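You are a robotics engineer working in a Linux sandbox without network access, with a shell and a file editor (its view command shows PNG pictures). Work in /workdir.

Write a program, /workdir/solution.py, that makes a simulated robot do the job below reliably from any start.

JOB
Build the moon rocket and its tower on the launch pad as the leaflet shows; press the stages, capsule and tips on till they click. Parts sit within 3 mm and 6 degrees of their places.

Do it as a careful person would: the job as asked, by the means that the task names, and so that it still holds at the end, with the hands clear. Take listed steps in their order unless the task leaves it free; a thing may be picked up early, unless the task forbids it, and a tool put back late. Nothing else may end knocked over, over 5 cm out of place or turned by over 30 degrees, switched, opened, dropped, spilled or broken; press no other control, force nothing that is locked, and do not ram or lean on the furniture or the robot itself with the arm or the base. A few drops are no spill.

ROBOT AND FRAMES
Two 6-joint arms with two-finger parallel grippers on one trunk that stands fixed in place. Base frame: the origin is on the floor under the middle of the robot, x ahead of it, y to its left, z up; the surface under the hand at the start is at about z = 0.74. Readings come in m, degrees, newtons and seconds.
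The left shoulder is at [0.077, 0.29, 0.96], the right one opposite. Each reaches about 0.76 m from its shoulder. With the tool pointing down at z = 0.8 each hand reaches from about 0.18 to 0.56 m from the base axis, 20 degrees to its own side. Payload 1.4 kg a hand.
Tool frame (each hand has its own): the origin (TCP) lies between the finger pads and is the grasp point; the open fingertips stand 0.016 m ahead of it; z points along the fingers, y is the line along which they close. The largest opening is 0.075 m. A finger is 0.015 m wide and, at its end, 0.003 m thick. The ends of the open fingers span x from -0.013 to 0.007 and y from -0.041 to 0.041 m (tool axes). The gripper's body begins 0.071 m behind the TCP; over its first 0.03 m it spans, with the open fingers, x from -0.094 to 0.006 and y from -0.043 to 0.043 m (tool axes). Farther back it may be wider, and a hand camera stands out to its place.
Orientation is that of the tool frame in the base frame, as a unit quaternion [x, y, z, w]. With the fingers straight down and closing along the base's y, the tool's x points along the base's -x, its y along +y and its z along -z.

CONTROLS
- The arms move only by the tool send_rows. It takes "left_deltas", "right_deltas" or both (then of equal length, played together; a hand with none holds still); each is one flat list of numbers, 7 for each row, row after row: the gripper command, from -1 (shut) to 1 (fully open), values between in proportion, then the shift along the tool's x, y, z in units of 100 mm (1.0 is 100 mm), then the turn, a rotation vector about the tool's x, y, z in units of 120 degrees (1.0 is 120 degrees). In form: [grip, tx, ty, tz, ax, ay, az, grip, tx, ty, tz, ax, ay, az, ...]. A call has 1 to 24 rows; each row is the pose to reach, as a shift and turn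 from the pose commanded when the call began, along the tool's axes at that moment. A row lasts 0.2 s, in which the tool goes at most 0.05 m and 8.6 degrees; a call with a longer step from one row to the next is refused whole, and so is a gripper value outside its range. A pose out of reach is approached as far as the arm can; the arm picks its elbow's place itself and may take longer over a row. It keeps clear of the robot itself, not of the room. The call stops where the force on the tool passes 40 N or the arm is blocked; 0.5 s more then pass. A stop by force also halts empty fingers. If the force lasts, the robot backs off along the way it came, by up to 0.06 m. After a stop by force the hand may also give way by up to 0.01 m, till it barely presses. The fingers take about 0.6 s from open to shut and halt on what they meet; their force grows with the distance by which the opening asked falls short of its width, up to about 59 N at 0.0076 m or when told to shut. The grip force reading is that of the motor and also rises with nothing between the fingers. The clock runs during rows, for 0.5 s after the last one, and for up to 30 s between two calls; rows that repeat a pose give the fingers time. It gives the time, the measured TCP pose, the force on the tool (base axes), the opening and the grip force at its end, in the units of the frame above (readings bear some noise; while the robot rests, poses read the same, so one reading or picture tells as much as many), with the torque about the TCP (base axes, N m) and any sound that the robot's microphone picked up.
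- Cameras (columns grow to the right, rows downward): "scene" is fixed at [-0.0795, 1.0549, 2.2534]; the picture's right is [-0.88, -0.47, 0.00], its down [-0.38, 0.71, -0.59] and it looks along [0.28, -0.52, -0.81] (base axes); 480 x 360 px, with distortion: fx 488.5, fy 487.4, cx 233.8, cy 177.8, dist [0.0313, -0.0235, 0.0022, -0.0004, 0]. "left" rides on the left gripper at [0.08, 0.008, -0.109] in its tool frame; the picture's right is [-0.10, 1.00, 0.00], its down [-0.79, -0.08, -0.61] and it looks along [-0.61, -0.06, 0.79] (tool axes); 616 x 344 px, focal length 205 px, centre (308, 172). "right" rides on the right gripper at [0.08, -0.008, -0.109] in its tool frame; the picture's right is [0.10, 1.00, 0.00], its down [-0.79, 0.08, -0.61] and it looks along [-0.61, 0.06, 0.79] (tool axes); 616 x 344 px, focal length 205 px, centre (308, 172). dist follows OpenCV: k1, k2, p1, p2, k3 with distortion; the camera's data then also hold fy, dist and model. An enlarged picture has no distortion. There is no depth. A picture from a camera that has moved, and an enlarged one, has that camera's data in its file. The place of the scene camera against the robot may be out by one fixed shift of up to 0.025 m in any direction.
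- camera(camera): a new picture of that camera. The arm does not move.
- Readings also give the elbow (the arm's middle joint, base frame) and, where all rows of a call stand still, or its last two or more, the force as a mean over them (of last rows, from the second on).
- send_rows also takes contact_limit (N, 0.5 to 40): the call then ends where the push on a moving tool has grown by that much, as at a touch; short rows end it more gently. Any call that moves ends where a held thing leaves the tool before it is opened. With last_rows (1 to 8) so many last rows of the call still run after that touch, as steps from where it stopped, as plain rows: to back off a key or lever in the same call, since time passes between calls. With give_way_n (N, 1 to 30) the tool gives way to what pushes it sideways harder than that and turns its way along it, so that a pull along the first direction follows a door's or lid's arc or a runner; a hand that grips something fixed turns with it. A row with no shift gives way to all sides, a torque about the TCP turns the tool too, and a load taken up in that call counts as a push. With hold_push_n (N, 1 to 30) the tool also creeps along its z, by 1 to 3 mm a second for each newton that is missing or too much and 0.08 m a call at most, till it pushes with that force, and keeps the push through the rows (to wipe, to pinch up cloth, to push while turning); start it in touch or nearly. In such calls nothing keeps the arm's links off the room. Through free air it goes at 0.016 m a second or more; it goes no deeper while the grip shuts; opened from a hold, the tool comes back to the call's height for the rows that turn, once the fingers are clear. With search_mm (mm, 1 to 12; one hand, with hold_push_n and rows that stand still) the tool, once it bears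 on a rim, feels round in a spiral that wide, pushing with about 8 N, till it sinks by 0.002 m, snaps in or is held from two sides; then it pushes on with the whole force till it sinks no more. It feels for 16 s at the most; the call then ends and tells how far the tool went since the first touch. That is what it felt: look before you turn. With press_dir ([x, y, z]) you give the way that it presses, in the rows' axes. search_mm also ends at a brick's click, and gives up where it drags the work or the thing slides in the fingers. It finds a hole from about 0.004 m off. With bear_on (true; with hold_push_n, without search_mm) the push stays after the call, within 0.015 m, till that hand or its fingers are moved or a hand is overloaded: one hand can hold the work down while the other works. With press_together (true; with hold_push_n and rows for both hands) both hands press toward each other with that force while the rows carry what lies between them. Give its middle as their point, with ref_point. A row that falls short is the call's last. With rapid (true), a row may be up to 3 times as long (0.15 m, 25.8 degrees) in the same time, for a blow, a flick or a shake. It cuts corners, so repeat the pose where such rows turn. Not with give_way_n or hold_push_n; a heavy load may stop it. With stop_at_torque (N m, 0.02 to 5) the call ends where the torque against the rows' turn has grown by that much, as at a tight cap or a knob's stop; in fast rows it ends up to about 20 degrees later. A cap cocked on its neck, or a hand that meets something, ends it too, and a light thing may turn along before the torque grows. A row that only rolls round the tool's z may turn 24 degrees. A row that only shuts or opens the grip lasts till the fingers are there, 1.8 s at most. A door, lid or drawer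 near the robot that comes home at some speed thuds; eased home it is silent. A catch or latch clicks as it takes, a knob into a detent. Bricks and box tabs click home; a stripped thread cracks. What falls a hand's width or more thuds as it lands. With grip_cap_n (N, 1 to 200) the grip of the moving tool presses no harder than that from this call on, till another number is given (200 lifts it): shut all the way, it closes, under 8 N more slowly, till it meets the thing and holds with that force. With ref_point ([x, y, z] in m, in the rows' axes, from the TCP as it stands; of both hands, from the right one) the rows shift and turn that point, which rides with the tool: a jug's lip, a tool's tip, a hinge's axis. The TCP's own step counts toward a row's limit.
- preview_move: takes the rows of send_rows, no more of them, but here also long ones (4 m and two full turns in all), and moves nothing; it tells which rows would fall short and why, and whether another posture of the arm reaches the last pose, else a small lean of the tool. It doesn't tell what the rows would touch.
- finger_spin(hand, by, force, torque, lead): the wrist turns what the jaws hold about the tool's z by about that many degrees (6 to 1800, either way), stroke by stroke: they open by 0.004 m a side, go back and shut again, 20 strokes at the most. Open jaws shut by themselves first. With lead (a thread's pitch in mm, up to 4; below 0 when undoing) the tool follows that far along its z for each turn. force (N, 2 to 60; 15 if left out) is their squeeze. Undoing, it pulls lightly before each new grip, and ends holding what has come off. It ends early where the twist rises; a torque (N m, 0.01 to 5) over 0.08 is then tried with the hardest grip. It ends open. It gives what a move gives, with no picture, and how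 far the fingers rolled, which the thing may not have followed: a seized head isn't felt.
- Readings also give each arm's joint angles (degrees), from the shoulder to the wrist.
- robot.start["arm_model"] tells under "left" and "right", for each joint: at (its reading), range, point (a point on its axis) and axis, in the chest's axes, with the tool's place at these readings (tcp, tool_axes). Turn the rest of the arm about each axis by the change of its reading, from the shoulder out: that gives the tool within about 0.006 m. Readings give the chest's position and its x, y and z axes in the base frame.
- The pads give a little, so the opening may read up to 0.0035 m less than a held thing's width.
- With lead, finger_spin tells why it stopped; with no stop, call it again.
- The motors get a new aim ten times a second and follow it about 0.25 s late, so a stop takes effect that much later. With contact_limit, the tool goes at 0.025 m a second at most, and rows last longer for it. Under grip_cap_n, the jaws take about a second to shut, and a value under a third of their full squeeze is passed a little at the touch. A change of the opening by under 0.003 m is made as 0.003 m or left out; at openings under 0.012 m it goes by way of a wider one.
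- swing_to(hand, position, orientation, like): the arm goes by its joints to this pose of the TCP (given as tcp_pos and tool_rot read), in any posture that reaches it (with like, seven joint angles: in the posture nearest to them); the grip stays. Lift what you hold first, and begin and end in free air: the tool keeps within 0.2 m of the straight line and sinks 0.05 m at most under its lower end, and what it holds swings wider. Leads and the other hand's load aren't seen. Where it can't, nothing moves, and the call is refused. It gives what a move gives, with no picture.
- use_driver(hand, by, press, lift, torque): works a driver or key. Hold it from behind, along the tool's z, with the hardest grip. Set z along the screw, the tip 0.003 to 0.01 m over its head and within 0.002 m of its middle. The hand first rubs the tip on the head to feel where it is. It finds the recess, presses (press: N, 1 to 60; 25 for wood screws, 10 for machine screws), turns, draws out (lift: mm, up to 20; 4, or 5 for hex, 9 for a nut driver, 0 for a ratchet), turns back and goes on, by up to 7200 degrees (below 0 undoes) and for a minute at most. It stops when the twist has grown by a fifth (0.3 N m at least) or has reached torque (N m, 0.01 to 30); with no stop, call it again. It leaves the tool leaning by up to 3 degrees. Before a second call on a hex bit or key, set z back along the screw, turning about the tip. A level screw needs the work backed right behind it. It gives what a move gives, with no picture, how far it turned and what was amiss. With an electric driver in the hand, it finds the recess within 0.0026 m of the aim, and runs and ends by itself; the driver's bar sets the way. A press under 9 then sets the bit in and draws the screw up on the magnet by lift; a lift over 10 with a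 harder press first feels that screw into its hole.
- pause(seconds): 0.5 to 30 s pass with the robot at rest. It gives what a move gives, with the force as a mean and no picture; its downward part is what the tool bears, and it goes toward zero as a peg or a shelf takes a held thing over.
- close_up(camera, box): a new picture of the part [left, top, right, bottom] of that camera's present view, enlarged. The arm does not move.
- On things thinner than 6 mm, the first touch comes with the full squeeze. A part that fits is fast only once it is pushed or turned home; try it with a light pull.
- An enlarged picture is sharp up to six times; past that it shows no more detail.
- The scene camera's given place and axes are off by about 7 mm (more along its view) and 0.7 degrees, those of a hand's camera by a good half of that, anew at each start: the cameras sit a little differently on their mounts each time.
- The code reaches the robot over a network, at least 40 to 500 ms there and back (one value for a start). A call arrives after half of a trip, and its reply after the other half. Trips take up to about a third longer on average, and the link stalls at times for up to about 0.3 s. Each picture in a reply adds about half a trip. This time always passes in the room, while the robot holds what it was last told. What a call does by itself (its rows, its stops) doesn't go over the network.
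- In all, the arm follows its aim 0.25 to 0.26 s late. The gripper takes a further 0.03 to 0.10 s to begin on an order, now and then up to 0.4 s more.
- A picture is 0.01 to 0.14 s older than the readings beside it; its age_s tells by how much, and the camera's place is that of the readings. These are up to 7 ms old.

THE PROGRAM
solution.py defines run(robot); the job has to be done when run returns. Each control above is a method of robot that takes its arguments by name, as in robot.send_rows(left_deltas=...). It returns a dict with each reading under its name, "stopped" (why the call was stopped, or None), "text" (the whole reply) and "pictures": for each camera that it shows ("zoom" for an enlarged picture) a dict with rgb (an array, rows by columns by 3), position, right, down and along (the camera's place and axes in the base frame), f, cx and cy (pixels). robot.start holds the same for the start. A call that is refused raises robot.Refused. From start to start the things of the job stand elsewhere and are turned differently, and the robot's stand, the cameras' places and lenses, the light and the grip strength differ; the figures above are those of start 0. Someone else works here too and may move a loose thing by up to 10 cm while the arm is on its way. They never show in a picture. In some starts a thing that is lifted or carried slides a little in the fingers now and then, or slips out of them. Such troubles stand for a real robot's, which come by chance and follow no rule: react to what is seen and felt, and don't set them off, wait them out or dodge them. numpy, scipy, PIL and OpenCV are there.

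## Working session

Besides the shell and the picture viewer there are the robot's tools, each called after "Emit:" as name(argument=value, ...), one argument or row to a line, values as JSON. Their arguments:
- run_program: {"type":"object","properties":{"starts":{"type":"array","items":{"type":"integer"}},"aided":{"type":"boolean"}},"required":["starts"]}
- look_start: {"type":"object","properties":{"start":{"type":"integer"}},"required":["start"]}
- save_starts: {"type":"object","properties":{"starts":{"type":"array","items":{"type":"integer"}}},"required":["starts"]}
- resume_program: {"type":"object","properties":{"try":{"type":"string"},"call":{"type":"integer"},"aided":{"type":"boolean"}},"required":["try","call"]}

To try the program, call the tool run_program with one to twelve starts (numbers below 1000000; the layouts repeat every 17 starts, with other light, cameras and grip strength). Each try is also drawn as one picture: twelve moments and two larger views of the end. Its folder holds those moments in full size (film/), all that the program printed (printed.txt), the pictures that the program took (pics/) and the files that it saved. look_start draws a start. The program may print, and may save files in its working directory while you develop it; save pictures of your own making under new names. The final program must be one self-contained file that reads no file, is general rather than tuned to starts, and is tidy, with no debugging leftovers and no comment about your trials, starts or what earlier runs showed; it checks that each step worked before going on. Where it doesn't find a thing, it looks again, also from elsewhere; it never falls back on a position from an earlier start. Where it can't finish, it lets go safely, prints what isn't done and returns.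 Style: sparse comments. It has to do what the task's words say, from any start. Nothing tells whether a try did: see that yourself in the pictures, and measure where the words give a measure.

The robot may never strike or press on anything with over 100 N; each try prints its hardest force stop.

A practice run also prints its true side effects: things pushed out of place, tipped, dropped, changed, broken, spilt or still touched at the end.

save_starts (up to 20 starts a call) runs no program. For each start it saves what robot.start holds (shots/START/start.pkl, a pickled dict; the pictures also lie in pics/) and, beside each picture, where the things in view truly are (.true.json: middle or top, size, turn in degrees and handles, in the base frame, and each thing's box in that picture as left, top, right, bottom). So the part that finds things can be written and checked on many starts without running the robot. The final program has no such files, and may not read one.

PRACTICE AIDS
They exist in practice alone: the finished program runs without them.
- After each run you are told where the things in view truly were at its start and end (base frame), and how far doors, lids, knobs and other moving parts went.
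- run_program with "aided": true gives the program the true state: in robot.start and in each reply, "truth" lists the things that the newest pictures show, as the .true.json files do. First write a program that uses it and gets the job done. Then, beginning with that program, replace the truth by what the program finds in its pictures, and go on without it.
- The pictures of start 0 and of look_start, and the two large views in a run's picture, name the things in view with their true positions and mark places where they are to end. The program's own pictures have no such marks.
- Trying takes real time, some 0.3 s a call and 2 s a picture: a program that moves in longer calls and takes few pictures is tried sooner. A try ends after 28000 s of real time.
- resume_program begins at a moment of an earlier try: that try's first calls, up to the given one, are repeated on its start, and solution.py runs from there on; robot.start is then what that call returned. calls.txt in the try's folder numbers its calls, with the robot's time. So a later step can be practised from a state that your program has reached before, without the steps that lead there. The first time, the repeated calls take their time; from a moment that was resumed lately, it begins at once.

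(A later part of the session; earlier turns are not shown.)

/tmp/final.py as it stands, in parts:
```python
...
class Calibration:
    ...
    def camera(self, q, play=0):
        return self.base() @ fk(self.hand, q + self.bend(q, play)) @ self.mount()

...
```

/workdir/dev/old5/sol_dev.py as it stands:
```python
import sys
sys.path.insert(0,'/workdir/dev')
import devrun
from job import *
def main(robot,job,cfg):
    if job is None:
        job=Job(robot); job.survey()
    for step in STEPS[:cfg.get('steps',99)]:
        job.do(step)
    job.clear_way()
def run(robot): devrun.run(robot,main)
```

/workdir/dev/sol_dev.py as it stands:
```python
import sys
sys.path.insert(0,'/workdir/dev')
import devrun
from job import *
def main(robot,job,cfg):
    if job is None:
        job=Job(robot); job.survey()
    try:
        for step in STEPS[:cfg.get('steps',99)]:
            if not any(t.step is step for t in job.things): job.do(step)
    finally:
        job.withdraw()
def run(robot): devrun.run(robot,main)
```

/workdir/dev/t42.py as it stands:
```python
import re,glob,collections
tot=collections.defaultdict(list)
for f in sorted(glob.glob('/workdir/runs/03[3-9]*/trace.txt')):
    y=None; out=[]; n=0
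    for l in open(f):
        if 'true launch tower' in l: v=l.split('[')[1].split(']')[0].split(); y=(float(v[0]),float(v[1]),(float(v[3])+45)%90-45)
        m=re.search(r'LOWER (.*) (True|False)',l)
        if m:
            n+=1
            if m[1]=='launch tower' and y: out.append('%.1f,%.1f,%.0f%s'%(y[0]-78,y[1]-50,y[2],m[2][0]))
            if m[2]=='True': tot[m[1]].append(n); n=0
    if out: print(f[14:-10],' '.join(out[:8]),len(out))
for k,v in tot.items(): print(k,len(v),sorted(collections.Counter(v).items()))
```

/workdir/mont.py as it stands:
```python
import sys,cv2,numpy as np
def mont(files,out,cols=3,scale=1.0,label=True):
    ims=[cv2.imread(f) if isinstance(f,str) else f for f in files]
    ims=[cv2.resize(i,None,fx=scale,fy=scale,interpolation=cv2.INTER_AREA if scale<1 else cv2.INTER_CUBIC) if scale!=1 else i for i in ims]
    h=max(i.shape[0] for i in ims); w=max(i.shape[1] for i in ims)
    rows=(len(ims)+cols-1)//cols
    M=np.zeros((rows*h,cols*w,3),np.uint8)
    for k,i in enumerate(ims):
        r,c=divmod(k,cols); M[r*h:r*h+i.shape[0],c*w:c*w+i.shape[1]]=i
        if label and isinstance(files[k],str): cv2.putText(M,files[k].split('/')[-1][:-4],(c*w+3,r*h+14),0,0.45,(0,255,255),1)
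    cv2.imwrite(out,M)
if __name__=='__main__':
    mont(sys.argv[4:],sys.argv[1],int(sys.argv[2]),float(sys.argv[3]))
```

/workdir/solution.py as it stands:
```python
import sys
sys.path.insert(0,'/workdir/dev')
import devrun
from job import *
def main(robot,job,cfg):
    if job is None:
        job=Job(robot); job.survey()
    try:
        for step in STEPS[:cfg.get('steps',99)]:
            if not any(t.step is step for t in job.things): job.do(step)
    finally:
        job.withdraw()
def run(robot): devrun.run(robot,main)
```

```bash
cd /workdir/dev; sed -i "s#03\[3-9\]\*#04[0-9]*#" t42.py; python3 t42.py; for s in 107 40 41 48 49 50; do echo == $s; grep -E "SETBACK|visit|press_home|DONE spike|DONE launch" ../runs/043_start$s/trace.txt | cut -c1-150 | tail -8; done
```

```text
040_start33 -0.1,0.2,1T 1
041_start36 0.0,-1.0,-1T 1
041_start45 0.2,-2.6,-1T 1
041_start54 -0.3,2.8,0F -0.8,-0.3,0T 2
041_start61 -0.4,0.8,0T 1
041_start68 -0.5,-1.6,1F 0.7,0.3,1T 2
041_start69 -1.0,0.0,0T 1
043_start107 -0.8,1.8,0T 1
043_start40 -1.2,0.4,0T 1
043_start41 -0.8,-0.6,0T 1
043_start48 0.0,0.0,0T 1
043_start49 -0.4,-0.8,0T 1
043_start50 -0.1,0.2,1T 1
booster tip 50 [(1, 49), (8, 1)]
second stage 13 [(1, 13)]
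capsule 13 [(1, 13)]
spike 13 [(1, 13)]
launch tower 13 [(1, 11), (2, 2)]
tail unit 12 [(1, 12)]
fin 24 [(1, 22), (2, 1), (11, 1)]
booster pair 24 [(1, 22), (2, 1), (11, 1)]
first stage 12 [(1, 8), (2, 4)]
yoke 12 [(1, 12)]
== 107
 414 PLAN t550 cpu50 booster tip [554.1 148.5 893.6] left cost 1.6 w8 tilt 15->15 visit H[-0.6 -4.1 47.5]
 414 press_home
 554 PLAN t770 cpu76 booster tip [484.7 167.7 893.6] left cost 1.4 w8 tilt -15->-15 visit H[-0.6 -4.1 47.5]
 554 press_home
 725 PLAN t1032 cpu106 capsule [513.9 143.1 949.6] left cost 2.0 w10 tilt -29->-29 visit H[-3.8  0.  43.3]
 725 press_home
 773 DONE spike True
 810 DONE launch tower False
== 40
 922 PLAN t1446 cpu143 second stage [473.3 131.5 903.7] left cost 1.5 w19 tilt -22->-22 visit H[-2.1  0.  62.4]
 922 press_home
 976 PLAN t1519 cpu146 capsule [473.4 131.8 949.6] left cost 1.6 w10 tilt -22->-22 visit H[-2.1  0.  43.4]
 976 press_home
1054 PLAN t1650 cpu163 spike [473.2 132.5 976.6] left cost 1.8 w10 tilt -24->-24 visit H[-2.2 -2.1 35.8]
1054 press_home
1070 DONE spike True
1101 DONE launch tower False
== 41
 753 press_home
 834 PLAN t1266 cpu125 spike [473.2 180.8 976.3] left cost 1.6 w10 tilt -23->-23 visit H[-2.1  0.  35.9]
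 834 press_home
 854 SETBACK the spike has not clicked
 854 PLAN t1295 cpu125 spike [473.4 180.6 976.6] left cost 2.0 w10 tilt 16->16 visit H[-0.7  4.2 35.2]
 854 press_home
 870 DONE spike True
 931 DONE launch tower False
== 48
 802 PLAN t1293 cpu102 booster tip [437.9 163.4 892.8] left cost 1.3 w8 tilt 7->7 visit H[-0.6 -2.1 47.9]
 802 press_home
 938 PLAN t1526 cpu119 capsule [420.  199.3 949.5] left cost 1.5 w10 tilt -15->-15 visit H[-0.9  0.  43.3]
 938 press_home
1014 PLAN t1655 cpu132 spike [419.6 200.  976.5] left cost 1.6 w10 tilt -22->-22 visit H[-2.1  0.  35.9]
1014 press_home
1029 DONE spike True
1061 DONE launch tower False
== 49
 684 PLAN t1037 cpu103 second stage [391.7  22.  903.2] left cost 1.4 w19 tilt -15->-15 visit H[-0.9  0.  62.3]
 685 press_home
 739 PLAN t1121 cpu106 capsule [391.6  22.4 949.8] left cost 1.5 w10 tilt -23->-23 visit H[-2.1  0.  43.4]
 740 press_home
 819 PLAN t1256 cpu119 spike [391.6  22.5 976.5] left cost 1.6 w10 tilt -21->-21 visit H[-1.   4.2 35.2]
 819 press_home
 835 DONE spike True
 869 DONE launch tower False
== 50
 723 PLAN t1134 cpu123 second stage [545.8  83.6 903.9] left cost 2.1 w19 tilt -30->-30 visit H[-3.8  0.  62.3]
 723 press_home
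 782 PLAN t1227 cpu127 capsule [546.   84.5 950.3] left cost 2.8 w10 tilt -37->-37 visit H[-5.7  0.  42.8]
 783 press_home
 837 PLAN t1322 cpu140 spike [545.6  84.8 977. ] left cost 2.5 w10 tilt -33->-33 visit H[-3.9 -4.2 35.2]
 838 press_home
 854 DONE spike True
 891 DONE launch tower False
```

```bash
cd /workdir/runs/042_start107; ls; cat printed.txt; wc calls.txt; sed -n '915,932p' calls.txt | cut -c1-220; ls pics | tail -30
```

```text
calls.txt
film
film.png
pics
printed.txt
solution.py
the launch tower does not go on; trying again
The rocket and its tower stand on the pad.
  929  3716 19549 calls.txt
915 1269.7 s send_rows
916 1271.6 s send_rows
917 1272.7 s pause
918 1272.7 s close_up
919 1272.8 s close_up
920 1275.9 s send_rows
921 1277.5 s send_rows
922 1279.1 s send_rows
923 1280.4 s send_rows
924 1281.4 s send_rows
925 1282.8 s send_rows
926 1284.8 s send_rows
927 1285.8 s pause
928 1285.9 s close_up
929 1289.3 s send_rows
932_zoom.json
932_zoom.png
933_zoom.json
933_zoom.png
941_zoom.json
941_zoom.png
942_zoom.json
942_zoom.png
951_zoom.json
951_zoom.png
952_zoom.json
952_zoom.png
955_zoom.json
955_zoom.png
962_zoom.json
962_zoom.png
966_zoom.json
966_zoom.png
967_zoom.json
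967_zoom.png
970_zoom.json
970_zoom.png
971_zoom.json
971_zoom.png
978_zoom.json
978_zoom.png
979_zoom.json
979_zoom.png
988_zoom.json
988_zoom.png
```

```bash
cd /workdir/runs/042_start107; sed -n '775,914p' calls.txt | awk '{printf "%s:%s:%s ", $1,$2,substr($4,1,2)} END{print ""}'; cat > /workdir/dev/sol_probe.py <<'E'
import numpy as np
def run(robot):
    def show(r):
        th=r.get('truth') or []
        th=th if isinstance(th,list) else th.get('things',[])
        for t in th:
            if 'tower' in t['name'] or 'pad' in t['name']: print({k:v for k,v in t.items() if k in('name','centre','yaw','tilt','axes','up')})
    show(robot.start)
    for k in robot.start:
        if 'tcp' in k or 'rot' in k or 'width' in k or 'force' in k: print(k,robot.start[k])
    for c in('left','right'): show(robot.camera(camera=c))
    show(robot.close_up(camera='scene',box=[120,90,360,270]))
E
cp /workdir/dev/sol_probe.py /workdir/solution.py
```

```text
775:1098.2:pa 776:1098.2:cl 777:1103.3:se 778:1104.4:pa 779:1104.5:cl 780:1104.6:cl 781:1106.0:se 782:1107.4:se 783:1108.5:pa 784:1108.5:cl 785:1110.2:se 786:1111.7:se 787:1113.1:se 788:1114.1:se 789:1115.4:se 790:1117.4:se 791:1118.4:pa 792:1118.5:cl 793:1122.2:se 794:1125.8:se 795:1129.4:se 796:1130.5:pa 797:1130.5:cl 798:1130.6:cl 799:1132.2:se 800:1133.3:pa 801:1133.3:cl 802:1135.0:se 803:1136.5:se 804:1138.9:se 805:1140.5:se 806:1141.8:se 807:1142.8:pa 808:1142.9:cl 809:1147.3:se 810:1148.4:pa 811:1148.4:cl 812:1148.5:cl 813:1150.0:se 814:1151.6:se 815:1152.6:pa 816:1152.7:cl 817:1152.8:cl 818:1154.4:se 819:1156.2:se 820:1157.7:se 821:1159.1:se 822:1160.1:pa 823:1160.2:cl 824:1160.3:cl 825:1162.0:se 826:1163.6:se 827:1164.9:se 828:1166.0:pa 829:1166.0:cl 830:1166.1:cl 831:1167.8:se 832:1169.5:se 833:1171.3:se 834:1172.7:se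 835:1173.7:pa 836:1173.8:cl 837:1173.9:cl 838:1175.4:se 839:1177.2:se 840:1178.7:se 841:1180.1:se 842:1181.2:pa 843:1181.2:cl 844:1181.3:cl 845:1182.9:se 846:1184.5:se 847:1185.9:se 848:1186.9:pa 849:1187.0:cl 850:1187.1:cl 851:1188.7:se 852:1190.5:se 853:1191.8:se 854:1192.9:pa 855:1192.9:cl 856:1193.0:cl 857:1194.6:se 858:1196.2:se 859:1197.6:se 860:1198.6:pa 861:1198.7:cl 862:1198.8:cl 863:1200.2:se 864:1202.0:se 865:1203.3:se 866:1204.4:pa 867:1204.5:cl 868:1204.5:cl 869:1206.2:se 870:1207.8:se 871:1209.1:se 872:1210.2:pa 873:1210.2:cl 874:1210.3:cl 875:1211.9:se 876:1213.5:se 877:1214.8:se 878:1216.4:se 879:1220.0:se 880:1223.1:se 881:1224.2:pa 882:1224.2:cl 883:1224.4:cl 884:1226.6:se 885:1228.9:se 886:1230.7:se 887:1232.7:se 888:1235.7:se 889:1240.9:se 890:1242.0:pa 891:1242.0:cl 892:1242.2:cl 893:1244.1:se 894:1245.1:pa 895:1245.2:cl 896:1246.8:se 897:1248.3:se 898:1250.6:se 899:1252.2:se 900:1253.5:se 901:1254.5:pa 902:1254.6:cl 903:1257.8:se 904:1258.9:pa 905:1259.9:pa 906:1260.0:cl 907:1260.1:cl 908:1261.8:se 909:1262.8:pa 910:1262.9:cl 911:1263.0:cl 912:1264.2:se 913:1265.8:se 914:1267.3:se 
```

Emit:
resume_program(
  try="042_start107",
  call=922,
  aided=true,
)

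```text
start 107: the program ran to its end; ended at 1279 s after 3 calls; force stops 0; side effects: rk tower is still touched; picture: runs/044_start107/film.png
truly, at the start (base frame, m): launch pad middle [0.503, 0.145, 0.764], turned 165.0 degrees; tail unit middle [0.298, 0.219, 0.772], turned 88.0 degrees; tail fin middle [0.353, 0.42, 0.775], turned -89.0 degrees; short booster pair middle [0.365, 0.322, 0.816], turned -68.0 degrees; tail fin middle [0.352, 0.495, 0.775], turned -89.0 degrees; short booster pair middle [0.444, 0.416, 0.816], turned -134.0 degrees; booster yoke middle [0.332, -0.011, 0.755], turned -3.0 degrees; launch tower middle [0.552, -0.011, 0.833], turned -89.0 degrees; first stage middle [0.435, 0.545, 0.77], turned -179.0 degrees; red booster tip middle [0.275, -0.193, 0.751], turned -134.0 degrees; red booster tip middle [0.594, -0.145, 0.759], turned -138.0 degrees; red booster tip middle [0.538, -0.262, 0.751], turned -148.0 degrees; red booster tip middle [0.578, -0.205, 0.759], turned 149.0 degrees; second stage middle [0.519, -0.07, 0.768], turned -47.0 degrees; crew capsule middle [0.312, 0.102, 0.765], turned 71.0 degrees; nose spike middle [0.327, -0.253, 0.749], turned -3.0 degrees
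truly, at the end (base frame, m): launch pad middle [0.503, 0.145, 0.764], turned 165.0 degrees; tail unit middle [0.503, 0.145, 0.79], turned -15.0 degrees; tail fin middle [0.493, 0.11, 0.794], turned 164.0 degrees; short booster pair middle [0.468, 0.154, 0.834], turned -15.0 degrees; tail fin middle [0.512, 0.18, 0.794], turned -15.0 degrees; short booster pair middle [0.538, 0.135, 0.834], turned 165.0 degrees; booster yoke middle [0.503, 0.145, 0.895], turned -15.0 degrees; launch tower middle [0.4, 0.121, 0.902], turned -105.0 degrees; first stage middle [0.503, 0.145, 0.859], turned -127.0 degrees; red booster tip middle [0.472, 0.171, 0.91], turned 96.0 degrees; red booster tip middle [0.542, 0.152, 0.91], turned 23.0 degrees; red booster tip middle [0.464, 0.138, 0.91], turned 7.0 degrees; red booster tip middle [0.533, 0.119, 0.91], turned 26.0 degrees; second stage middle [0.503, 0.145, 0.93], turned -145.0 degrees; crew capsule middle [0.503, 0.145, 0.965], turned 177.0 degrees; nose spike middle [0.503, 0.145, 0.991], turned -32.0 degrees
{'name': 'launch pad', 'centre': [0.503, 0.145, 0.764], 'yaw': 165.0, 'tilt': 0}
{'name': 'launch tower', 'centre': [0.4, 0.121, 0.902], 'yaw': -105.0, 'tilt': 1}
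left_tcp_pos [0.4121, 0.1196, 0.9318]
left_tool_rot [0.099, 0.966, -0.048, 0.233]
left_contact_force [0.6, -0.2, 0.5]
left_width 0.0211
left_gripper_force 20.8
right_tcp_pos [0.2931, -0.35, 1.0085]
right_tool_rot [0.101, 0.959, -0.029, 0.261]
right_contact_force [-0.2, -0.2, -0.2]
right_width 0.0356
right_gripper_force 0.0
{'name': 'launch pad', 'centre': [0.503, 0.145, 0.764], 'yaw': 165.0, 'tilt': 0}
{'name': 'launch tower', 'centre': [0.4, 0.121, 0.902], 'yaw': -105.0, 'tilt': 1}
{'name': 'launch pad', 'centre': [0.503, 0.145, 0.764], 'yaw': 165.0, 'tilt': 0}
{'name': 'launch tower', 'centre': [0.4, 0.121, 0.902], 'yaw': -105.0, 'tilt': 1}
{'name': 'launch pad', 'centre': [0.503, 0.145, 0.764], 'yaw': 165.0, 'tilt': 0}
{'name': 'launch tower', 'centre': [0.4, 0.121, 0.902], 'yaw': -105.0, 'tilt': 1}
```

Emit:
resume_program(
  try="042_start107",
  call=820,
  aided=true,
)

```text
start 107: the program ran to its end; ended at 1158 s after 3 calls; force stops 0; side effects: rk tower is still touched; picture: runs/045_start107/film.png
truly, at the start (base frame, m): launch pad middle [0.503, 0.145, 0.764], turned 165.0 degrees; tail unit middle [0.298, 0.219, 0.772], turned 88.0 degrees; tail fin middle [0.353, 0.42, 0.775], turned -89.0 degrees; short booster pair middle [0.365, 0.322, 0.816], turned -68.0 degrees; tail fin middle [0.352, 0.495, 0.775], turned -89.0 degrees; short booster pair middle [0.444, 0.416, 0.816], turned -134.0 degrees; booster yoke middle [0.332, -0.011, 0.755], turned -3.0 degrees; launch tower middle [0.552, -0.011, 0.833], turned -89.0 degrees; first stage middle [0.435, 0.545, 0.77], turned -179.0 degrees; red booster tip middle [0.275, -0.193, 0.751], turned -134.0 degrees; red booster tip middle [0.594, -0.145, 0.759], turned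 -138.0 degrees; red booster tip middle [0.538, -0.262, 0.751], turned -148.0 degrees; red booster tip middle [0.578, -0.205, 0.759], turned 149.0 degrees; second stage middle [0.519, -0.07, 0.768], turned -47.0 degrees; crew capsule middle [0.312, 0.102, 0.765], turned 71.0 degrees; nose spike middle [0.327, -0.253, 0.749], turned -3.0 degrees
truly, at the end (base frame, m): launch pad middle [0.503, 0.145, 0.764], turned 165.0 degrees; tail unit middle [0.503, 0.145, 0.79], turned -15.0 degrees; tail fin middle [0.493, 0.11, 0.794], turned 164.0 degrees; short booster pair middle [0.468, 0.154, 0.834], turned -15.0 degrees; tail fin middle [0.512, 0.18, 0.794], turned -15.0 degrees; short booster pair middle [0.537, 0.135, 0.834], turned 165.0 degrees; booster yoke middle [0.503, 0.145, 0.895], turned -15.0 degrees; launch tower middle [0.415, 0.117, 0.851], turned -15.0 degrees; first stage middle [0.503, 0.145, 0.859], turned -127.0 degrees; red booster tip middle [0.472, 0.171, 0.91], turned 96.0 degrees; red booster tip middle [0.542, 0.152, 0.91], turned 23.0 degrees; red booster tip middle [0.464, 0.138, 0.91], turned 7.0 degrees; red booster tip middle [0.533, 0.119, 0.91], turned 26.0 degrees; second stage middle [0.503, 0.145, 0.93], turned -145.0 degrees; crew capsule middle [0.503, 0.145, 0.965], turned 177.0 degrees; nose spike middle [0.503, 0.145, 0.991], turned -32.0 degrees
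{'name': 'launch pad', 'centre': [0.503, 0.145, 0.764], 'yaw': 165.0, 'tilt': 0}
{'name': 'launch tower', 'centre': [0.415, 0.116, 0.851], 'yaw': -15.0, 'tilt': 0}
left_tcp_pos [0.2397, 0.5144, 1.0275]
left_tool_rot [-0.404, 0.862, 0.13, 0.276]
left_contact_force [-0.4, 0.4, 0.6]
left_width 0.028
left_gripper_force 0.0
right_tcp_pos [0.4181, 0.122, 0.8999]
right_tool_rot [-0.59, 0.752, 0.172, 0.239]
right_contact_force [-0.5, 0.6, 5.3]
right_width 0.0216
right_gripper_force 19.4
{'name': 'launch pad', 'centre': [0.503, 0.145, 0.764], 'yaw': 165.0, 'tilt': 0}
{'name': 'launch tower', 'centre': [0.415, 0.116, 0.851], 'yaw': -15.0, 'tilt': 0}
{'name': 'launch pad', 'centre': [0.503, 0.145, 0.764], 'yaw': 165.0, 'tilt': 0}
{'name': 'launch tower', 'centre': [0.415, 0.117, 0.851], 'yaw': -15.0, 'tilt': 0}
{'name': 'launch pad', 'centre': [0.503, 0.145, 0.764], 'yaw': 165.0, 'tilt': 0}
{'name': 'launch tower', 'centre': [0.415, 0.117, 0.851], 'yaw': -15.0, 'tilt': 0}
```

```bash
cd /workdir/runs/042_start107/pics; ls *.png | awk -F_ '$1>=850' | tr '\n' ' '; cp /workdir/dev/sol_dev.py /workdir/solution.py; cat /workdir/dev/vis.py
```

```text
850_zoom.png 855_zoom.png 856_zoom.png 859_zoom.png 866_zoom.png 869_zoom.png 870_zoom.png 874_zoom.png 875_zoom.png 881_zoom.png 882_zoom.png 887_zoom.png 888_zoom.png 894_zoom.png 895_zoom.png 902_zoom.png 903_zoom.png 908_zoom.png 909_zoom.png 914_zoom.png 915_zoom.png 920_zoom.png 921_zoom.png 926_zoom.png 927_zoom.png 932_zoom.png 933_zoom.png 941_zoom.png 942_zoom.png 951_zoom.png 952_zoom.png 955_zoom.png 962_zoom.png 966_zoom.png 967_zoom.png 970_zoom.png 971_zoom.png 978_zoom.png 979_zoom.png 988_zoom.png import copy
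import cv2
from kin import *

MAT_Z, TABLE_Z = 0.748, 0.74


class View:
    """A picture with its pinhole, the camera's pose T and the bodies near the lens that hide things."""

    def __init__(self, picture, T, cast):
        self.rgb, self.T, self.cast = np.ascontiguousarray(picture['rgb']), T, cast
        self.f, self.c = float(picture['f']), np.array([picture['cx'], picture['cy']], float) - 0.5
        self.h, self.w = self.rgb.shape[:2]
        self.near, self.cache = [], {}

    def blurred(self, step):
        level = int(round(np.log2(step) * 1.5))
        if level not in self.cache:
            self.cache[level] = cv2.GaussianBlur(self.rgb.astype(np.float32), (0, 0), 0.7 * 2 ** (level / 1.5))
        return self.cache[level]

    def posed(self, T):
        """The same picture, with the camera's pose given anew."""
        view = copy.copy(self)
        view.T, view.near = T, [(shape, T @ inv(self.T) @ Tn, slack) for shape, Tn, slack in self.near]
        return view

    def pix(self, Pc):
        return Pc[..., :2] / np.maximum(Pc[..., 2:], 1e-3) * self.f + self.c

    def project(self, P):
        return self.pix((np.asarray(P) - self.T[:3, 3]) @ self.T[:3, :3])

    def sample(self, image, P):
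        """What an image of this view's size holds where the points fall; 0 outside."""
        Pc = (np.asarray(P) - self.T[:3, 3]) @ self.T[:3, :3]
        u, v = np.moveaxis(np.rint(self.pix(Pc)).astype(int), -1, 0)
        inside = (u >= 0) & (u < self.w) & (v >= 0) & (v < self.h) & (Pc[..., 2] > 0)
        return image[v * inside, u * inside] * inside

    def paint(self, image, shape, T, value, rim=3):
        """Fills the shape's silhouette."""
        for _, points in shape.solids:
            P = apply(inv(self.T) @ T, points)
            front, back = P[P[:, 2] > 0.005], P[P[:, 2] <= 0.005]
            if len(front):
                cut = front[:, None] + (back - front[:, None]) * ((0.005 - front[:, None, 2:]) / (back[:, 2:] - front[:, None, 2:]))
                hull = cv2.convexHull(self.pix(np.vstack([front, cut.reshape(-1, 3)])).clip(-3e4, 3e4).round().astype(np.int32))
                cv2.fillConvexPoly(image, hull, value)
                if rim:
                    cv2.polylines(image, [hull], True, value, 2 * rim)
        return image

    def rays(self, uv):
        uv = np.asarray(uv, float)
        return np.concatenate([(uv - self.c) / self.f, np.ones(uv.shape[:-1] + (1,))], -1)

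    def on_plane(self, uv, z):
        d = self.rays(uv) @ self.T[:3, :3].T
        return self.T[:3, 3] + d * ((z - self.T[2, 3]) / np.minimum(d[..., 2:], -1e-3))


def green_mask(rgb):
    f = cv2.GaussianBlur(rgb, (0, 0), 1.5).astype(np.float32) + 4
    r, g, b = f[..., 0], f[..., 1], f[..., 2]
    return (g > 1.1 * r) & (g > 0.98 * b) & (g > 25)


def chroma(rgb):
    """Logarithms of red and of blue over green."""
    f = np.log(cv2.GaussianBlur(rgb.astype(np.float32), (0, 0), 1.2) + 4)
    return f[..., ::2] - f[..., 1:2]


def ridge_points(view):
    """Rays through the thin bright lines on the mat, the planes that hold those lines, and their strength."""
    g = cv2.GaussianBlur(np.log(view.rgb.astype(np.float32) @ np.float32([0.45, 0.35, 0.2]) + 30), (0, 0), 1.1)
    gy, gx = np.gradient(g)
    gxx, gyy, gxy = (cv2.Sobel(g, cv2.CV_32F, *order, ksize=3) / 4 for order in ((2, 0), (0, 2), (1, 1)))
    half = np.hypot((gxx - gyy) / 2, gxy)
    low = (gxx + gyy) / 2 - half
    angle = 0.5 * np.arctan2(-2 * gxy, gyy - gxx)
    nx, ny = np.cos(angle), np.sin(angle)
    t = -(gx * nx + gy * ny) / np.minimum(low, -1e-6)
    mask = cv2.erode(green_mask(view.rgb).astype(np.uint8), np.ones((5, 5), np.uint8), borderValue=0) > 0
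    ok = mask & (low < -0.003) & (np.abs(t) < 0.55) & (np.abs(low + 2 * half) < -0.6 * low)
    v, u = np.nonzero(ok)
    ray = view.rays(np.c_[u + (t * nx)[ok], v + (t * ny)[ok]])
    return ray, unit(np.cross(ray, np.c_[-ny[ok], nx[ok], 0 * u])), -low[ok], np.full(len(u), view.f)


def grid_pose(views, T0):
    """The camera's pose from the mat's grid: a line at every cm, a heavy one at every 5 cm of x. Also x's period and the doubt."""
    ray, normal, power, f = (np.concatenate(x) for x in zip(*map(ridge_points, views)))
    steep = -unit(ray @ T0[:3, :3].T)[:, 2]
    keep = np.nonzero((steep > 0.2) & (0.01 * f * steep ** 2 * norm(ray, axis=1) > 4 * (T0[2, 3] - MAT_Z)))[0]
    if len(keep) < 600:
        return None
    luck = np.minimum(power[keep], np.percentile(power[keep], 60)) * np.random.default_rng(0).random(len(keep))
    keep = keep[np.argsort(-luck)[:9000]]
    ray, normal, power, f = ray[keep], normal[keep], power[keep], f[keep]
    weight = np.minimum(power / np.median(power), 3)
    for trust in (0.03, 0.003, 0.0003):
        R = T0[:3, :3]
        for scale in (0.15, 0.12, 0.1, 0.08, 0.06, 0.05, 0.04, 0.04):
            n = normal @ R.T
            axis = (np.abs(n[:, 0]) < np.abs(n[:, 1])).astype(int)
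            along = np.eye(3)[1 - axis]
            e, J = (n * along).sum(1), np.cross(n, along)
            w = weight / (1 + (e / scale) ** 2) ** 2
            w /= w.sum()
            R = rotv(np.linalg.solve((J.T * w) @ J + trust * np.eye(3), trust * logr(T0[:3, :3] @ R.T) - J.T @ (w * e))) @ R
        ok = np.abs(e) < 0.15
        if min((axis[ok] == 0).sum(), (axis[ok] == 1).sum()) > 150:
            found = lay_grid(pose(R, T0[:3, 3]), ray[ok], axis[ok], weight[ok], f[ok], power[ok])
            if found and norm(gap(T0, found[0])[3:]) < rad(10):
                return found
    return None


def lay_grid(T0, ray, axis, weight, f, power):
    R, p, each = T0[:3, :3], T0[:3, 3], np.arange(len(ray))
    d = ray @ R.T
    flat, height = d[:, :2] / np.maximum(-d[:, 2:], 0.05), p[2] - MAT_Z
    sample = flat[::max(1, len(flat) // 150)]
    near = np.exp(-((flat - sample[:, None]) ** 2).sum(2) * (height / 0.06) ** 2) * weight / (1 + (flat ** 2).sum(1))
    centre = sample[np.argmax(np.minimum(near @ (axis == 0), near @ (axis == 1)))]
    far = norm(flat - centre, axis=1) * height
    close = far < 0.11
    heights = np.maximum(height + np.arange(-0.035, 0.035, 0.001), 0.02)
    wave = np.exp(2j * np.pi * heights[:, None] * (flat - centre)[each, axis][close] / 0.01 - (far[close] / 0.055) ** 2) * weight[close]
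    sums = np.stack([wave[:, axis[close] == k].sum(1) for k in (0, 1)], 1)
    best = np.argmax(np.abs(sums).sum(1))
    p = np.r_[p[:2] + wrap(-np.angle(sums[best]) / (2 * np.pi) * 0.01 - p[:2] - centre * heights[best], 0.01), MAT_Z + heights[best]]
    for reach in (0.05, 0.05, 0.06, 0.08, 0.1, 0.13, 0.17, 0.22, 0.3, 1, 1, 1):
        d = ray @ R.T
        d[:, 2] = np.minimum(d[:, 2], -0.05)
        s = (MAT_Z - p[2]) / d[:, 2]
        x = (p + d * s[:, None])[each, axis]
        e = wrap(x, 0.01)
        g = np.eye(3)[axis] - EZ * (d[each, axis] / d[:, 2])[:, None]
        J = np.c_[g, np.cross(d * s[:, None], g)]
        pixel = norm(g, axis=1) * np.maximum(s, 0.01) / f
        sigma = np.minimum(0.0015, pixel * 0.7 + (0.0006 if reach < 1 else 0.00005))
        w = weight * (far < reach) / (1 + (e / sigma) ** 2) ** 2 / pixel ** 2
        H = (J.T * w) @ J + np.diag([1e2] * 3 + [1e3] * 3)
        step = -np.linalg.solve(H, J.T @ (w * e))
        p, R = p + step[:3], rotv(step[3:]) @ R
    hit = np.abs(e) < np.minimum(0.001, pixel + 0.0001)
    if np.average(hit, weights=weight) < 0.7 or np.diag(np.linalg.inv(H))[3:].max() > rad(0.1) ** 2:
        return None
    mass = np.bincount(np.round(x / 0.01).astype(int) % 5, power * hit * (axis == 0), 5)
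    p[0] -= 0.01 * np.argmax(mass)
    return pose(R, p), 0.05 if mass.max() > 2 * np.sort(mass)[-2] else 0.01, 30 * np.linalg.inv(H)
```

```bash
cd /workdir/runs/042_start107/pics; python3 /workdir/mont.py /workdir/pics/a.png 3 1 866_zoom.png 869_zoom.png 870_zoom.png 874_zoom.png 875_zoom.png 881_zoom.png 966_zoom.png 967_zoom.png 978_zoom.png; cat /workdir/dev/shapes.py
```

```text
from vis import *
from scipy.spatial import ConvexHull
from scipy.stats import theilslopes


class Shape:
    """A rigid body made of turned and flat-faced pieces, given in millimetres."""

    def __init__(self):
        self.solids, self.cones, self.rows, self.holes = [], [], [], []

    def line(self, a, b, n1, n2=None, step=2.0):
        a, b = np.array(a, float), np.array(b, float)
        k = max(1, int(round(norm(b - a) / step)))
        P = a + (b - a) * (np.arange(k)[:, None] + 0.5) / k
        self.rows.append(np.c_[P * MM, np.tile(np.r_[unit(b - a), unit(n1), unit(n1 if n2 is None else n2), 0], (k, 1))])
        return self

    def circle(self, r, z, n1, n2=None, at=(0, 0), keep=None, faint=False):
        """n1 and n2 are the (outward, upward) normals of the faces that meet in it; a faint one shows only as a contour."""
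        a = np.linspace(0, 2 * np.pi, max(16, int(np.pi * r)), endpoint=False) + 0.05
        out = np.c_[np.cos(a), np.sin(a), 0 * a]
        P = out * r + (*at, z)
        normals = np.hstack([unit(out * n[0] + EZ * n[1]) for n in (n1, n2 or n1)])
        rows = np.c_[P * MM, np.cross(EZ, out), normals, 0 * a + faint]
        self.rows.append(rows if keep is None else rows[keep(P)])
        return self

    def solid(self, points):
        planes = np.unique(np.round(ConvexHull(np.array(points, float) * MM).equations, 6), axis=0)
        self.solids.append((planes, np.array(points, float) * MM))
        return self

    def lathe(self, profile, at=(0, 0), smooth=25, keep=None):
        """The profile runs from the bottom to the top as (radius, height) pairs."""
        p = np.array([(0, profile[0][1]), *profile, (0, profile[-1][1])], float)
        d = unit(np.diff(p, axis=0))
        n = np.c_[d[:, 1], -d[:, 0]]
        ring = np.c_[np.cos(np.arange(12) * np.pi / 6), np.sin(np.arange(12) * np.pi / 6)]
        piece = []
        for i in range(1, len(p) - 1):
            self.circle(*p[i], tuple(n[i - 1]), tuple(n[i]), at, keep, d[i - 1] @ d[i] > np.cos(rad(smooth)))
            if p[i + 1, 1] > p[i, 1]:
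                self.cones.append(np.r_[at, p[i], p[i + 1]] * MM)
            piece.append(np.c_[ring * p[i, 0] + at, np.full(12, p[i, 1])])
            if i == len(p) - 2 or d[i - 1, 0] * d[i, 1] - d[i - 1, 1] * d[i, 0] < -1e-6:
                if np.ptp(np.vstack(piece)[:, 2]) > 0:
                    self.solid(np.vstack(piece))
                piece = piece[-1:]
        return self

    def prism(self, outline, axis, low, high, edges=True):
        """A convex outline, counter-clockwise about the given coordinate axis, drawn out along it."""
        ends = [np.roll(np.c_[np.full(len(outline), c), outline], axis, 1) for c in (low, high)]
        e = np.eye(3)[axis]
        side = unit(np.cross(np.roll(ends[0], -1, 0) - ends[0], e))
        for i in range(len(outline) if edges else 0):
            self.line(ends[0][i], ends[1][i], side[i - 1], side[i])
            for V, n in zip(ends, (-e, e)):
                self.line(V[i], V[(i + 1) % len(V)], side[i], n)
        return self.solid(np.vstack(ends))

    def box(self, x0, x1, y0, y1, z0, z1, edges=True):
        return self.prism([(x0, y0), (x1, y0), (x1, y1), (x0, y1)], 2, z0, z1, edges)

    def hole(self, r, top, at=(0, 0)):
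        self.holes.append(np.r_[at, r] * MM)
        return self.circle(r, top, (0, 1), at=at).circle(r, 0, (0, -1), at=at)

    def loop(self, corners, z, n=EZ):
        for a, b in zip(corners, corners[1:] + corners[:1]):
            self.line((*a, z), (*b, z), n)
        return self

    def done(self):
        self.edges = np.vstack(self.rows) if self.rows else np.zeros((0, 13))
        self.cones = np.array(self.cones).reshape(-1, 6)
        self.planes = np.vstack([s[0] for s in self.solids]).astype(np.float32)
        self.first = np.cumsum([0] + [len(s[0]) for s in self.solids[:-1]])
        self.points = np.vstack([s[1] for s in self.solids])
        self.low, self.high = self.points.min(0), self.points.max(0)
        self.middle = (self.low + self.high) / 2
        self.radius = norm(self.points - self.middle, axis=1).max()
        return self

    def distance(self, P):
        """A lower bound of each point's distance from the body; below 0 inside."""
        d = np.asarray(P, np.float32) @ self.planes[:, :3].T + self.planes[:, 3]
        d = np.maximum.reduceat(d, self.first, axis=-1).min(-1)
        for x, y, r in self.holes:
            d = np.maximum(d, r - np.hypot(P[..., 0] - x, P[..., 1] - y))
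        return d

    def hides(self, P, eye, slack=0.0004):
        """Which of the points lie behind the body as seen from the eye; all in the body's frame."""
        out = np.zeros(len(P), bool)
        d = P - eye
        t = np.clip((d @ (self.middle - eye)) / (d * d).sum(1), 0, 1)
        near = norm(eye + d * t[:, None] - self.middle, axis=1) < self.radius + max(0, -slack)
        if near.any():
            a = P[near].astype(np.float32) @ self.planes[:, :3].T + (self.planes[:, 3] + np.float32(slack))
            b = self.planes[:, :3] @ eye.astype(np.float32) + (self.planes[:, 3] + np.float32(slack))
            with np.errstate(divide='ignore', invalid='ignore'):
                t = a / (a - b)
            enter = np.maximum.reduceat(np.where(a > 0, np.where(b > 0, 2, t), 0), self.first, axis=1)
            leave = np.minimum.reduceat(np.where((b > 0) & (a <= 0), t, 1), self.first, axis=1)
            out[near] = (enter < leave).any(1)
        return out

    def outline(self, eye):
        """Points and directions of the edges and contours that face the eye."""
        E = self.edges
        to_eye = unit(eye - E[:, :3])
        one, two = (E[:, 6:9] * to_eye).sum(1), (E[:, 9:12] * to_eye).sum(1)
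        facing = np.where(E[:, 12], one * two < 0, np.maximum(one, two) > 0.03)
        P, D = [E[facing, :3]], [E[facing, 3:6]]
        for x, y, r0, z0, r1, z1 in self.cones:
            c = (r0 + (r1 - r0) * (eye[2] - z0) / (z1 - z0)) / np.hypot(eye[0] - x, eye[1] - y)
            if abs(c) < 0.98:
                k = max(1, int(np.hypot(z1 - z0, r1 - r0) / 0.0015))
                for a in np.arctan2(eye[1] - y, eye[0] - x) + np.array([-1, 1]) * np.arccos(c):
                    A, B = (np.array([x + r * np.cos(a), y + r * np.sin(a), z]) for r, z in ((r0, z0), (r1, z1)))
                    P.append(A + (B - A) * (np.arange(k)[:, None] + 0.5) / k)
                    D.append(np.tile(unit(B - A), (k, 1)))
        return np.vstack(P), np.vstack(D)


class Group:
    """Shapes that move as one; their poses are given in the group's frame."""

    def __init__(self, members, middle):
        self.members, self.middle = members, middle

    def outline(self, eye):
        lines = [(T, *shape.outline(apply(inv(T), eye))) for shape, T in self.members]
        return np.vstack([apply(T, P) for T, P, _ in lines]), np.vstack([D @ T[:3, :3].T for T, _, D in lines])

    def hides(self, P, eye):
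        return np.any([shape.hides(apply(inv(T), P), apply(inv(T), eye)) for shape, T in self.members], 0)


def visible_outline(shape, T, view, others=(), most=400):
    eye = view.T[:3, 3]
    P, D = shape.outline(apply(inv(T), eye))
    W = apply(T, P)
    uv = view.project(W)
    keep = np.nonzero((uv > 3).all(1) & (uv < (view.w - 4, view.h - 4)).all(1) & ((W - eye) @ view.T[:3, 2] > 0.02))[0]
    keep = keep[np.linspace(0, len(keep) - 1, min(len(keep), 2 * most)).astype(int)]
    keep = keep[~shape.hides(P[keep], apply(inv(T), eye))]
    for other, To, *slack in (*others, *view.near):
        keep = keep[~other.hides(apply(inv(To), W[keep]), apply(inv(To), eye), *slack)]
    keep = keep[np.linspace(0, len(keep) - 1, min(len(keep), most)).astype(int)]
    return P[keep], D[keep]


def edge_profiles(view, uv, n, reach):
    """Contrast and brightness along each normal, within reach pixels either way; also the samples' places and step."""
    step = max(1.0, reach / 7)
    image = view.blurred(step)
    k = np.arange(-int(np.ceil(reach / step)) - 2, int(np.ceil(reach / step)) + 3) * step
    at = (uv[:, None] + n[:, None] * k[:, None]).astype(np.float32)
    side = (n[:, None, ::-1] * (1, -1) * 1.3 * step).astype(np.float32)
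    v = sum(cv2.remap(image, at + s * side, None, cv2.INTER_LINEAR, borderMode=cv2.BORDER_REPLICATE) for s in (-1, 0, 1)) / 3
    level = cv2.blur(v, (7, 1), borderType=cv2.BORDER_REPLICATE)[:, 1:-1] + 18
    g = (v[:, 2:] - v[:, :-2]) / level
    mean = g.mean(2)
    return np.sqrt(mean ** 2 + 3 * ((g - mean[..., None]) ** 2).sum(2)), level.mean(2), k[1:-1], step


def find_edges(view, uv, n, reach):
    """Offsets and strengths of the three best edges on each normal."""
    g, level, k, step = edge_profiles(view, uv, n, reach)
    # Blur draws an edge toward its dark side; weighting by brightness draws it back.
    slope = g * level ** 1.5
    a, b, c = slope[:, :-2], slope[:, 1:-1], slope[:, 2:]
    peak = np.where((b >= a) & (b > c), g[:, 1:-1], 0)
    offset = k[1:-1] + step * 0.5 * (a - c) / np.minimum(a - 2 * b + c, -1e-6)
    best = np.argsort(-peak, axis=1)[:, :3]
    peak, offset = np.take_along_axis(peak, best, 1), np.take_along_axis(offset, best, 1)
    power = peak ** 2 / (peak ** 2 + 0.07 ** 2) * np.sqrt(peak / (peak.max(1, keepdims=True) + 1e-6))
    return np.where(peak > 0, offset, 0), power


def edge_rows(shape, T, view, P, D):
    W = apply(T, P)
    uv = view.project(W)
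    tangent = view.project(W + 1e-4 * D @ T[:3, :3].T) - uv
    n = unit(tangent)[:, ::-1] * (1, -1)
    Pc = apply(inv(view.T), W)
    g = np.c_[n, -(n * Pc[:, :2]).sum(1) / Pc[:, 2]] * (view.f / Pc[:, 2:]) @ view.T[:3, :3].T
    seen = np.clip(norm(tangent, axis=1) / 1e-4 * Pc[:, 2] / view.f, 0, 1)
    return uv, n, np.c_[g, np.cross(W - apply(T, shape.middle), g)], seen


class Fit:
    def __init__(self, T, score, count, cov):
        self.T, self.score, self.count, self.cov = T, score, count, cov


def fit_pose(shape, T, views, spread=(0.01,) * 3 + (0.2,) * 3, reach=0.005, others=(), most=300, axes=None, fine=2.5):
    """Moves the shape till its outline lies on the pictures' edges. spread: how far the first guess may be out."""
    T0, centre = T, shape.middle
    A = np.kron(np.eye(2), np.eye(3) if axes is None else axes)
    prior = A @ np.diag(np.asarray(spread, float) ** -2) @ A.T
    scale = [v.f / norm(apply(T, centre) - v.T[:3, 3]) for v in views]
    steps = max(1, int(np.ceil(np.log(max(reach * max(scale) / fine, 1.01)) / np.log(1.7))))
    H, hit, count = prior, 0.0, 0.0
    for it in range(steps + 2):
        if it in (0, 2, steps):
            samples = [visible_outline(shape, T, v, others, most if it >= steps else most // 2) for v in views]
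        J, offset, power, width, seen = [], [], [], [], []
        for v, (P, D), s in zip(views, samples, scale):
            if len(P) > 5:
                px = max(fine, reach * s / 1.7 ** it) if it < steps else fine
                uv, n, rows, w = edge_rows(shape, T, v, P, D)
                o, p = find_edges(v, uv, n, px)
                J.append(rows), offset.append(o), power.append(p), width.append(np.full(len(P), px)), seen.append(w)
        if not J:
            return Fit(T0, 0.0, 0, np.linalg.inv(prior))
        J, offset, power, width, seen = map(np.concatenate, (J, offset, power, width, seen))
        back = gap(T @ shift(*centre), T0 @ shift(*centre))
        x = np.zeros(6)
        for narrow in (0.6, 0.4, 0.28, 0.22):
            sigma = width * narrow
            like = power * np.exp(-0.5 * ((offset - (J @ x)[:, None]) / sigma[:, None]) ** 2)
            total = like.sum(1)
            w = seen * total / (total + 0.15) / (sigma ** 2 + 0.5) / 6
            H = prior + (J.T * w) @ J
            x = np.linalg.solve(H, prior @ back + J.T @ (w * (like * offset).sum(1) / (total + 1e-9)))
        T = moved(T @ shift(*centre), x) @ shift(*-centre)
        hit = (power * np.exp(-0.5 * ((offset - (J @ x)[:, None]) / 0.8) ** 2)).max(1) @ seen
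        count = seen.sum()
    return Fit(T, hit / max(count, 1), count, np.linalg.inv(H))


def fit_round(shape, T, enough, steps, *args):
    """The best fit from the pose and, as long as none scores enough, from shifted and tilted ones."""
    best = fit_pose(shape, T, *args)
    for step in steps:
        if best.score < enough:
            best = max(best, fit_pose(shape, moved(T, np.pad(step, (0, 6 - len(step)))), *args), key=lambda fit: fit.score)
    return best
```

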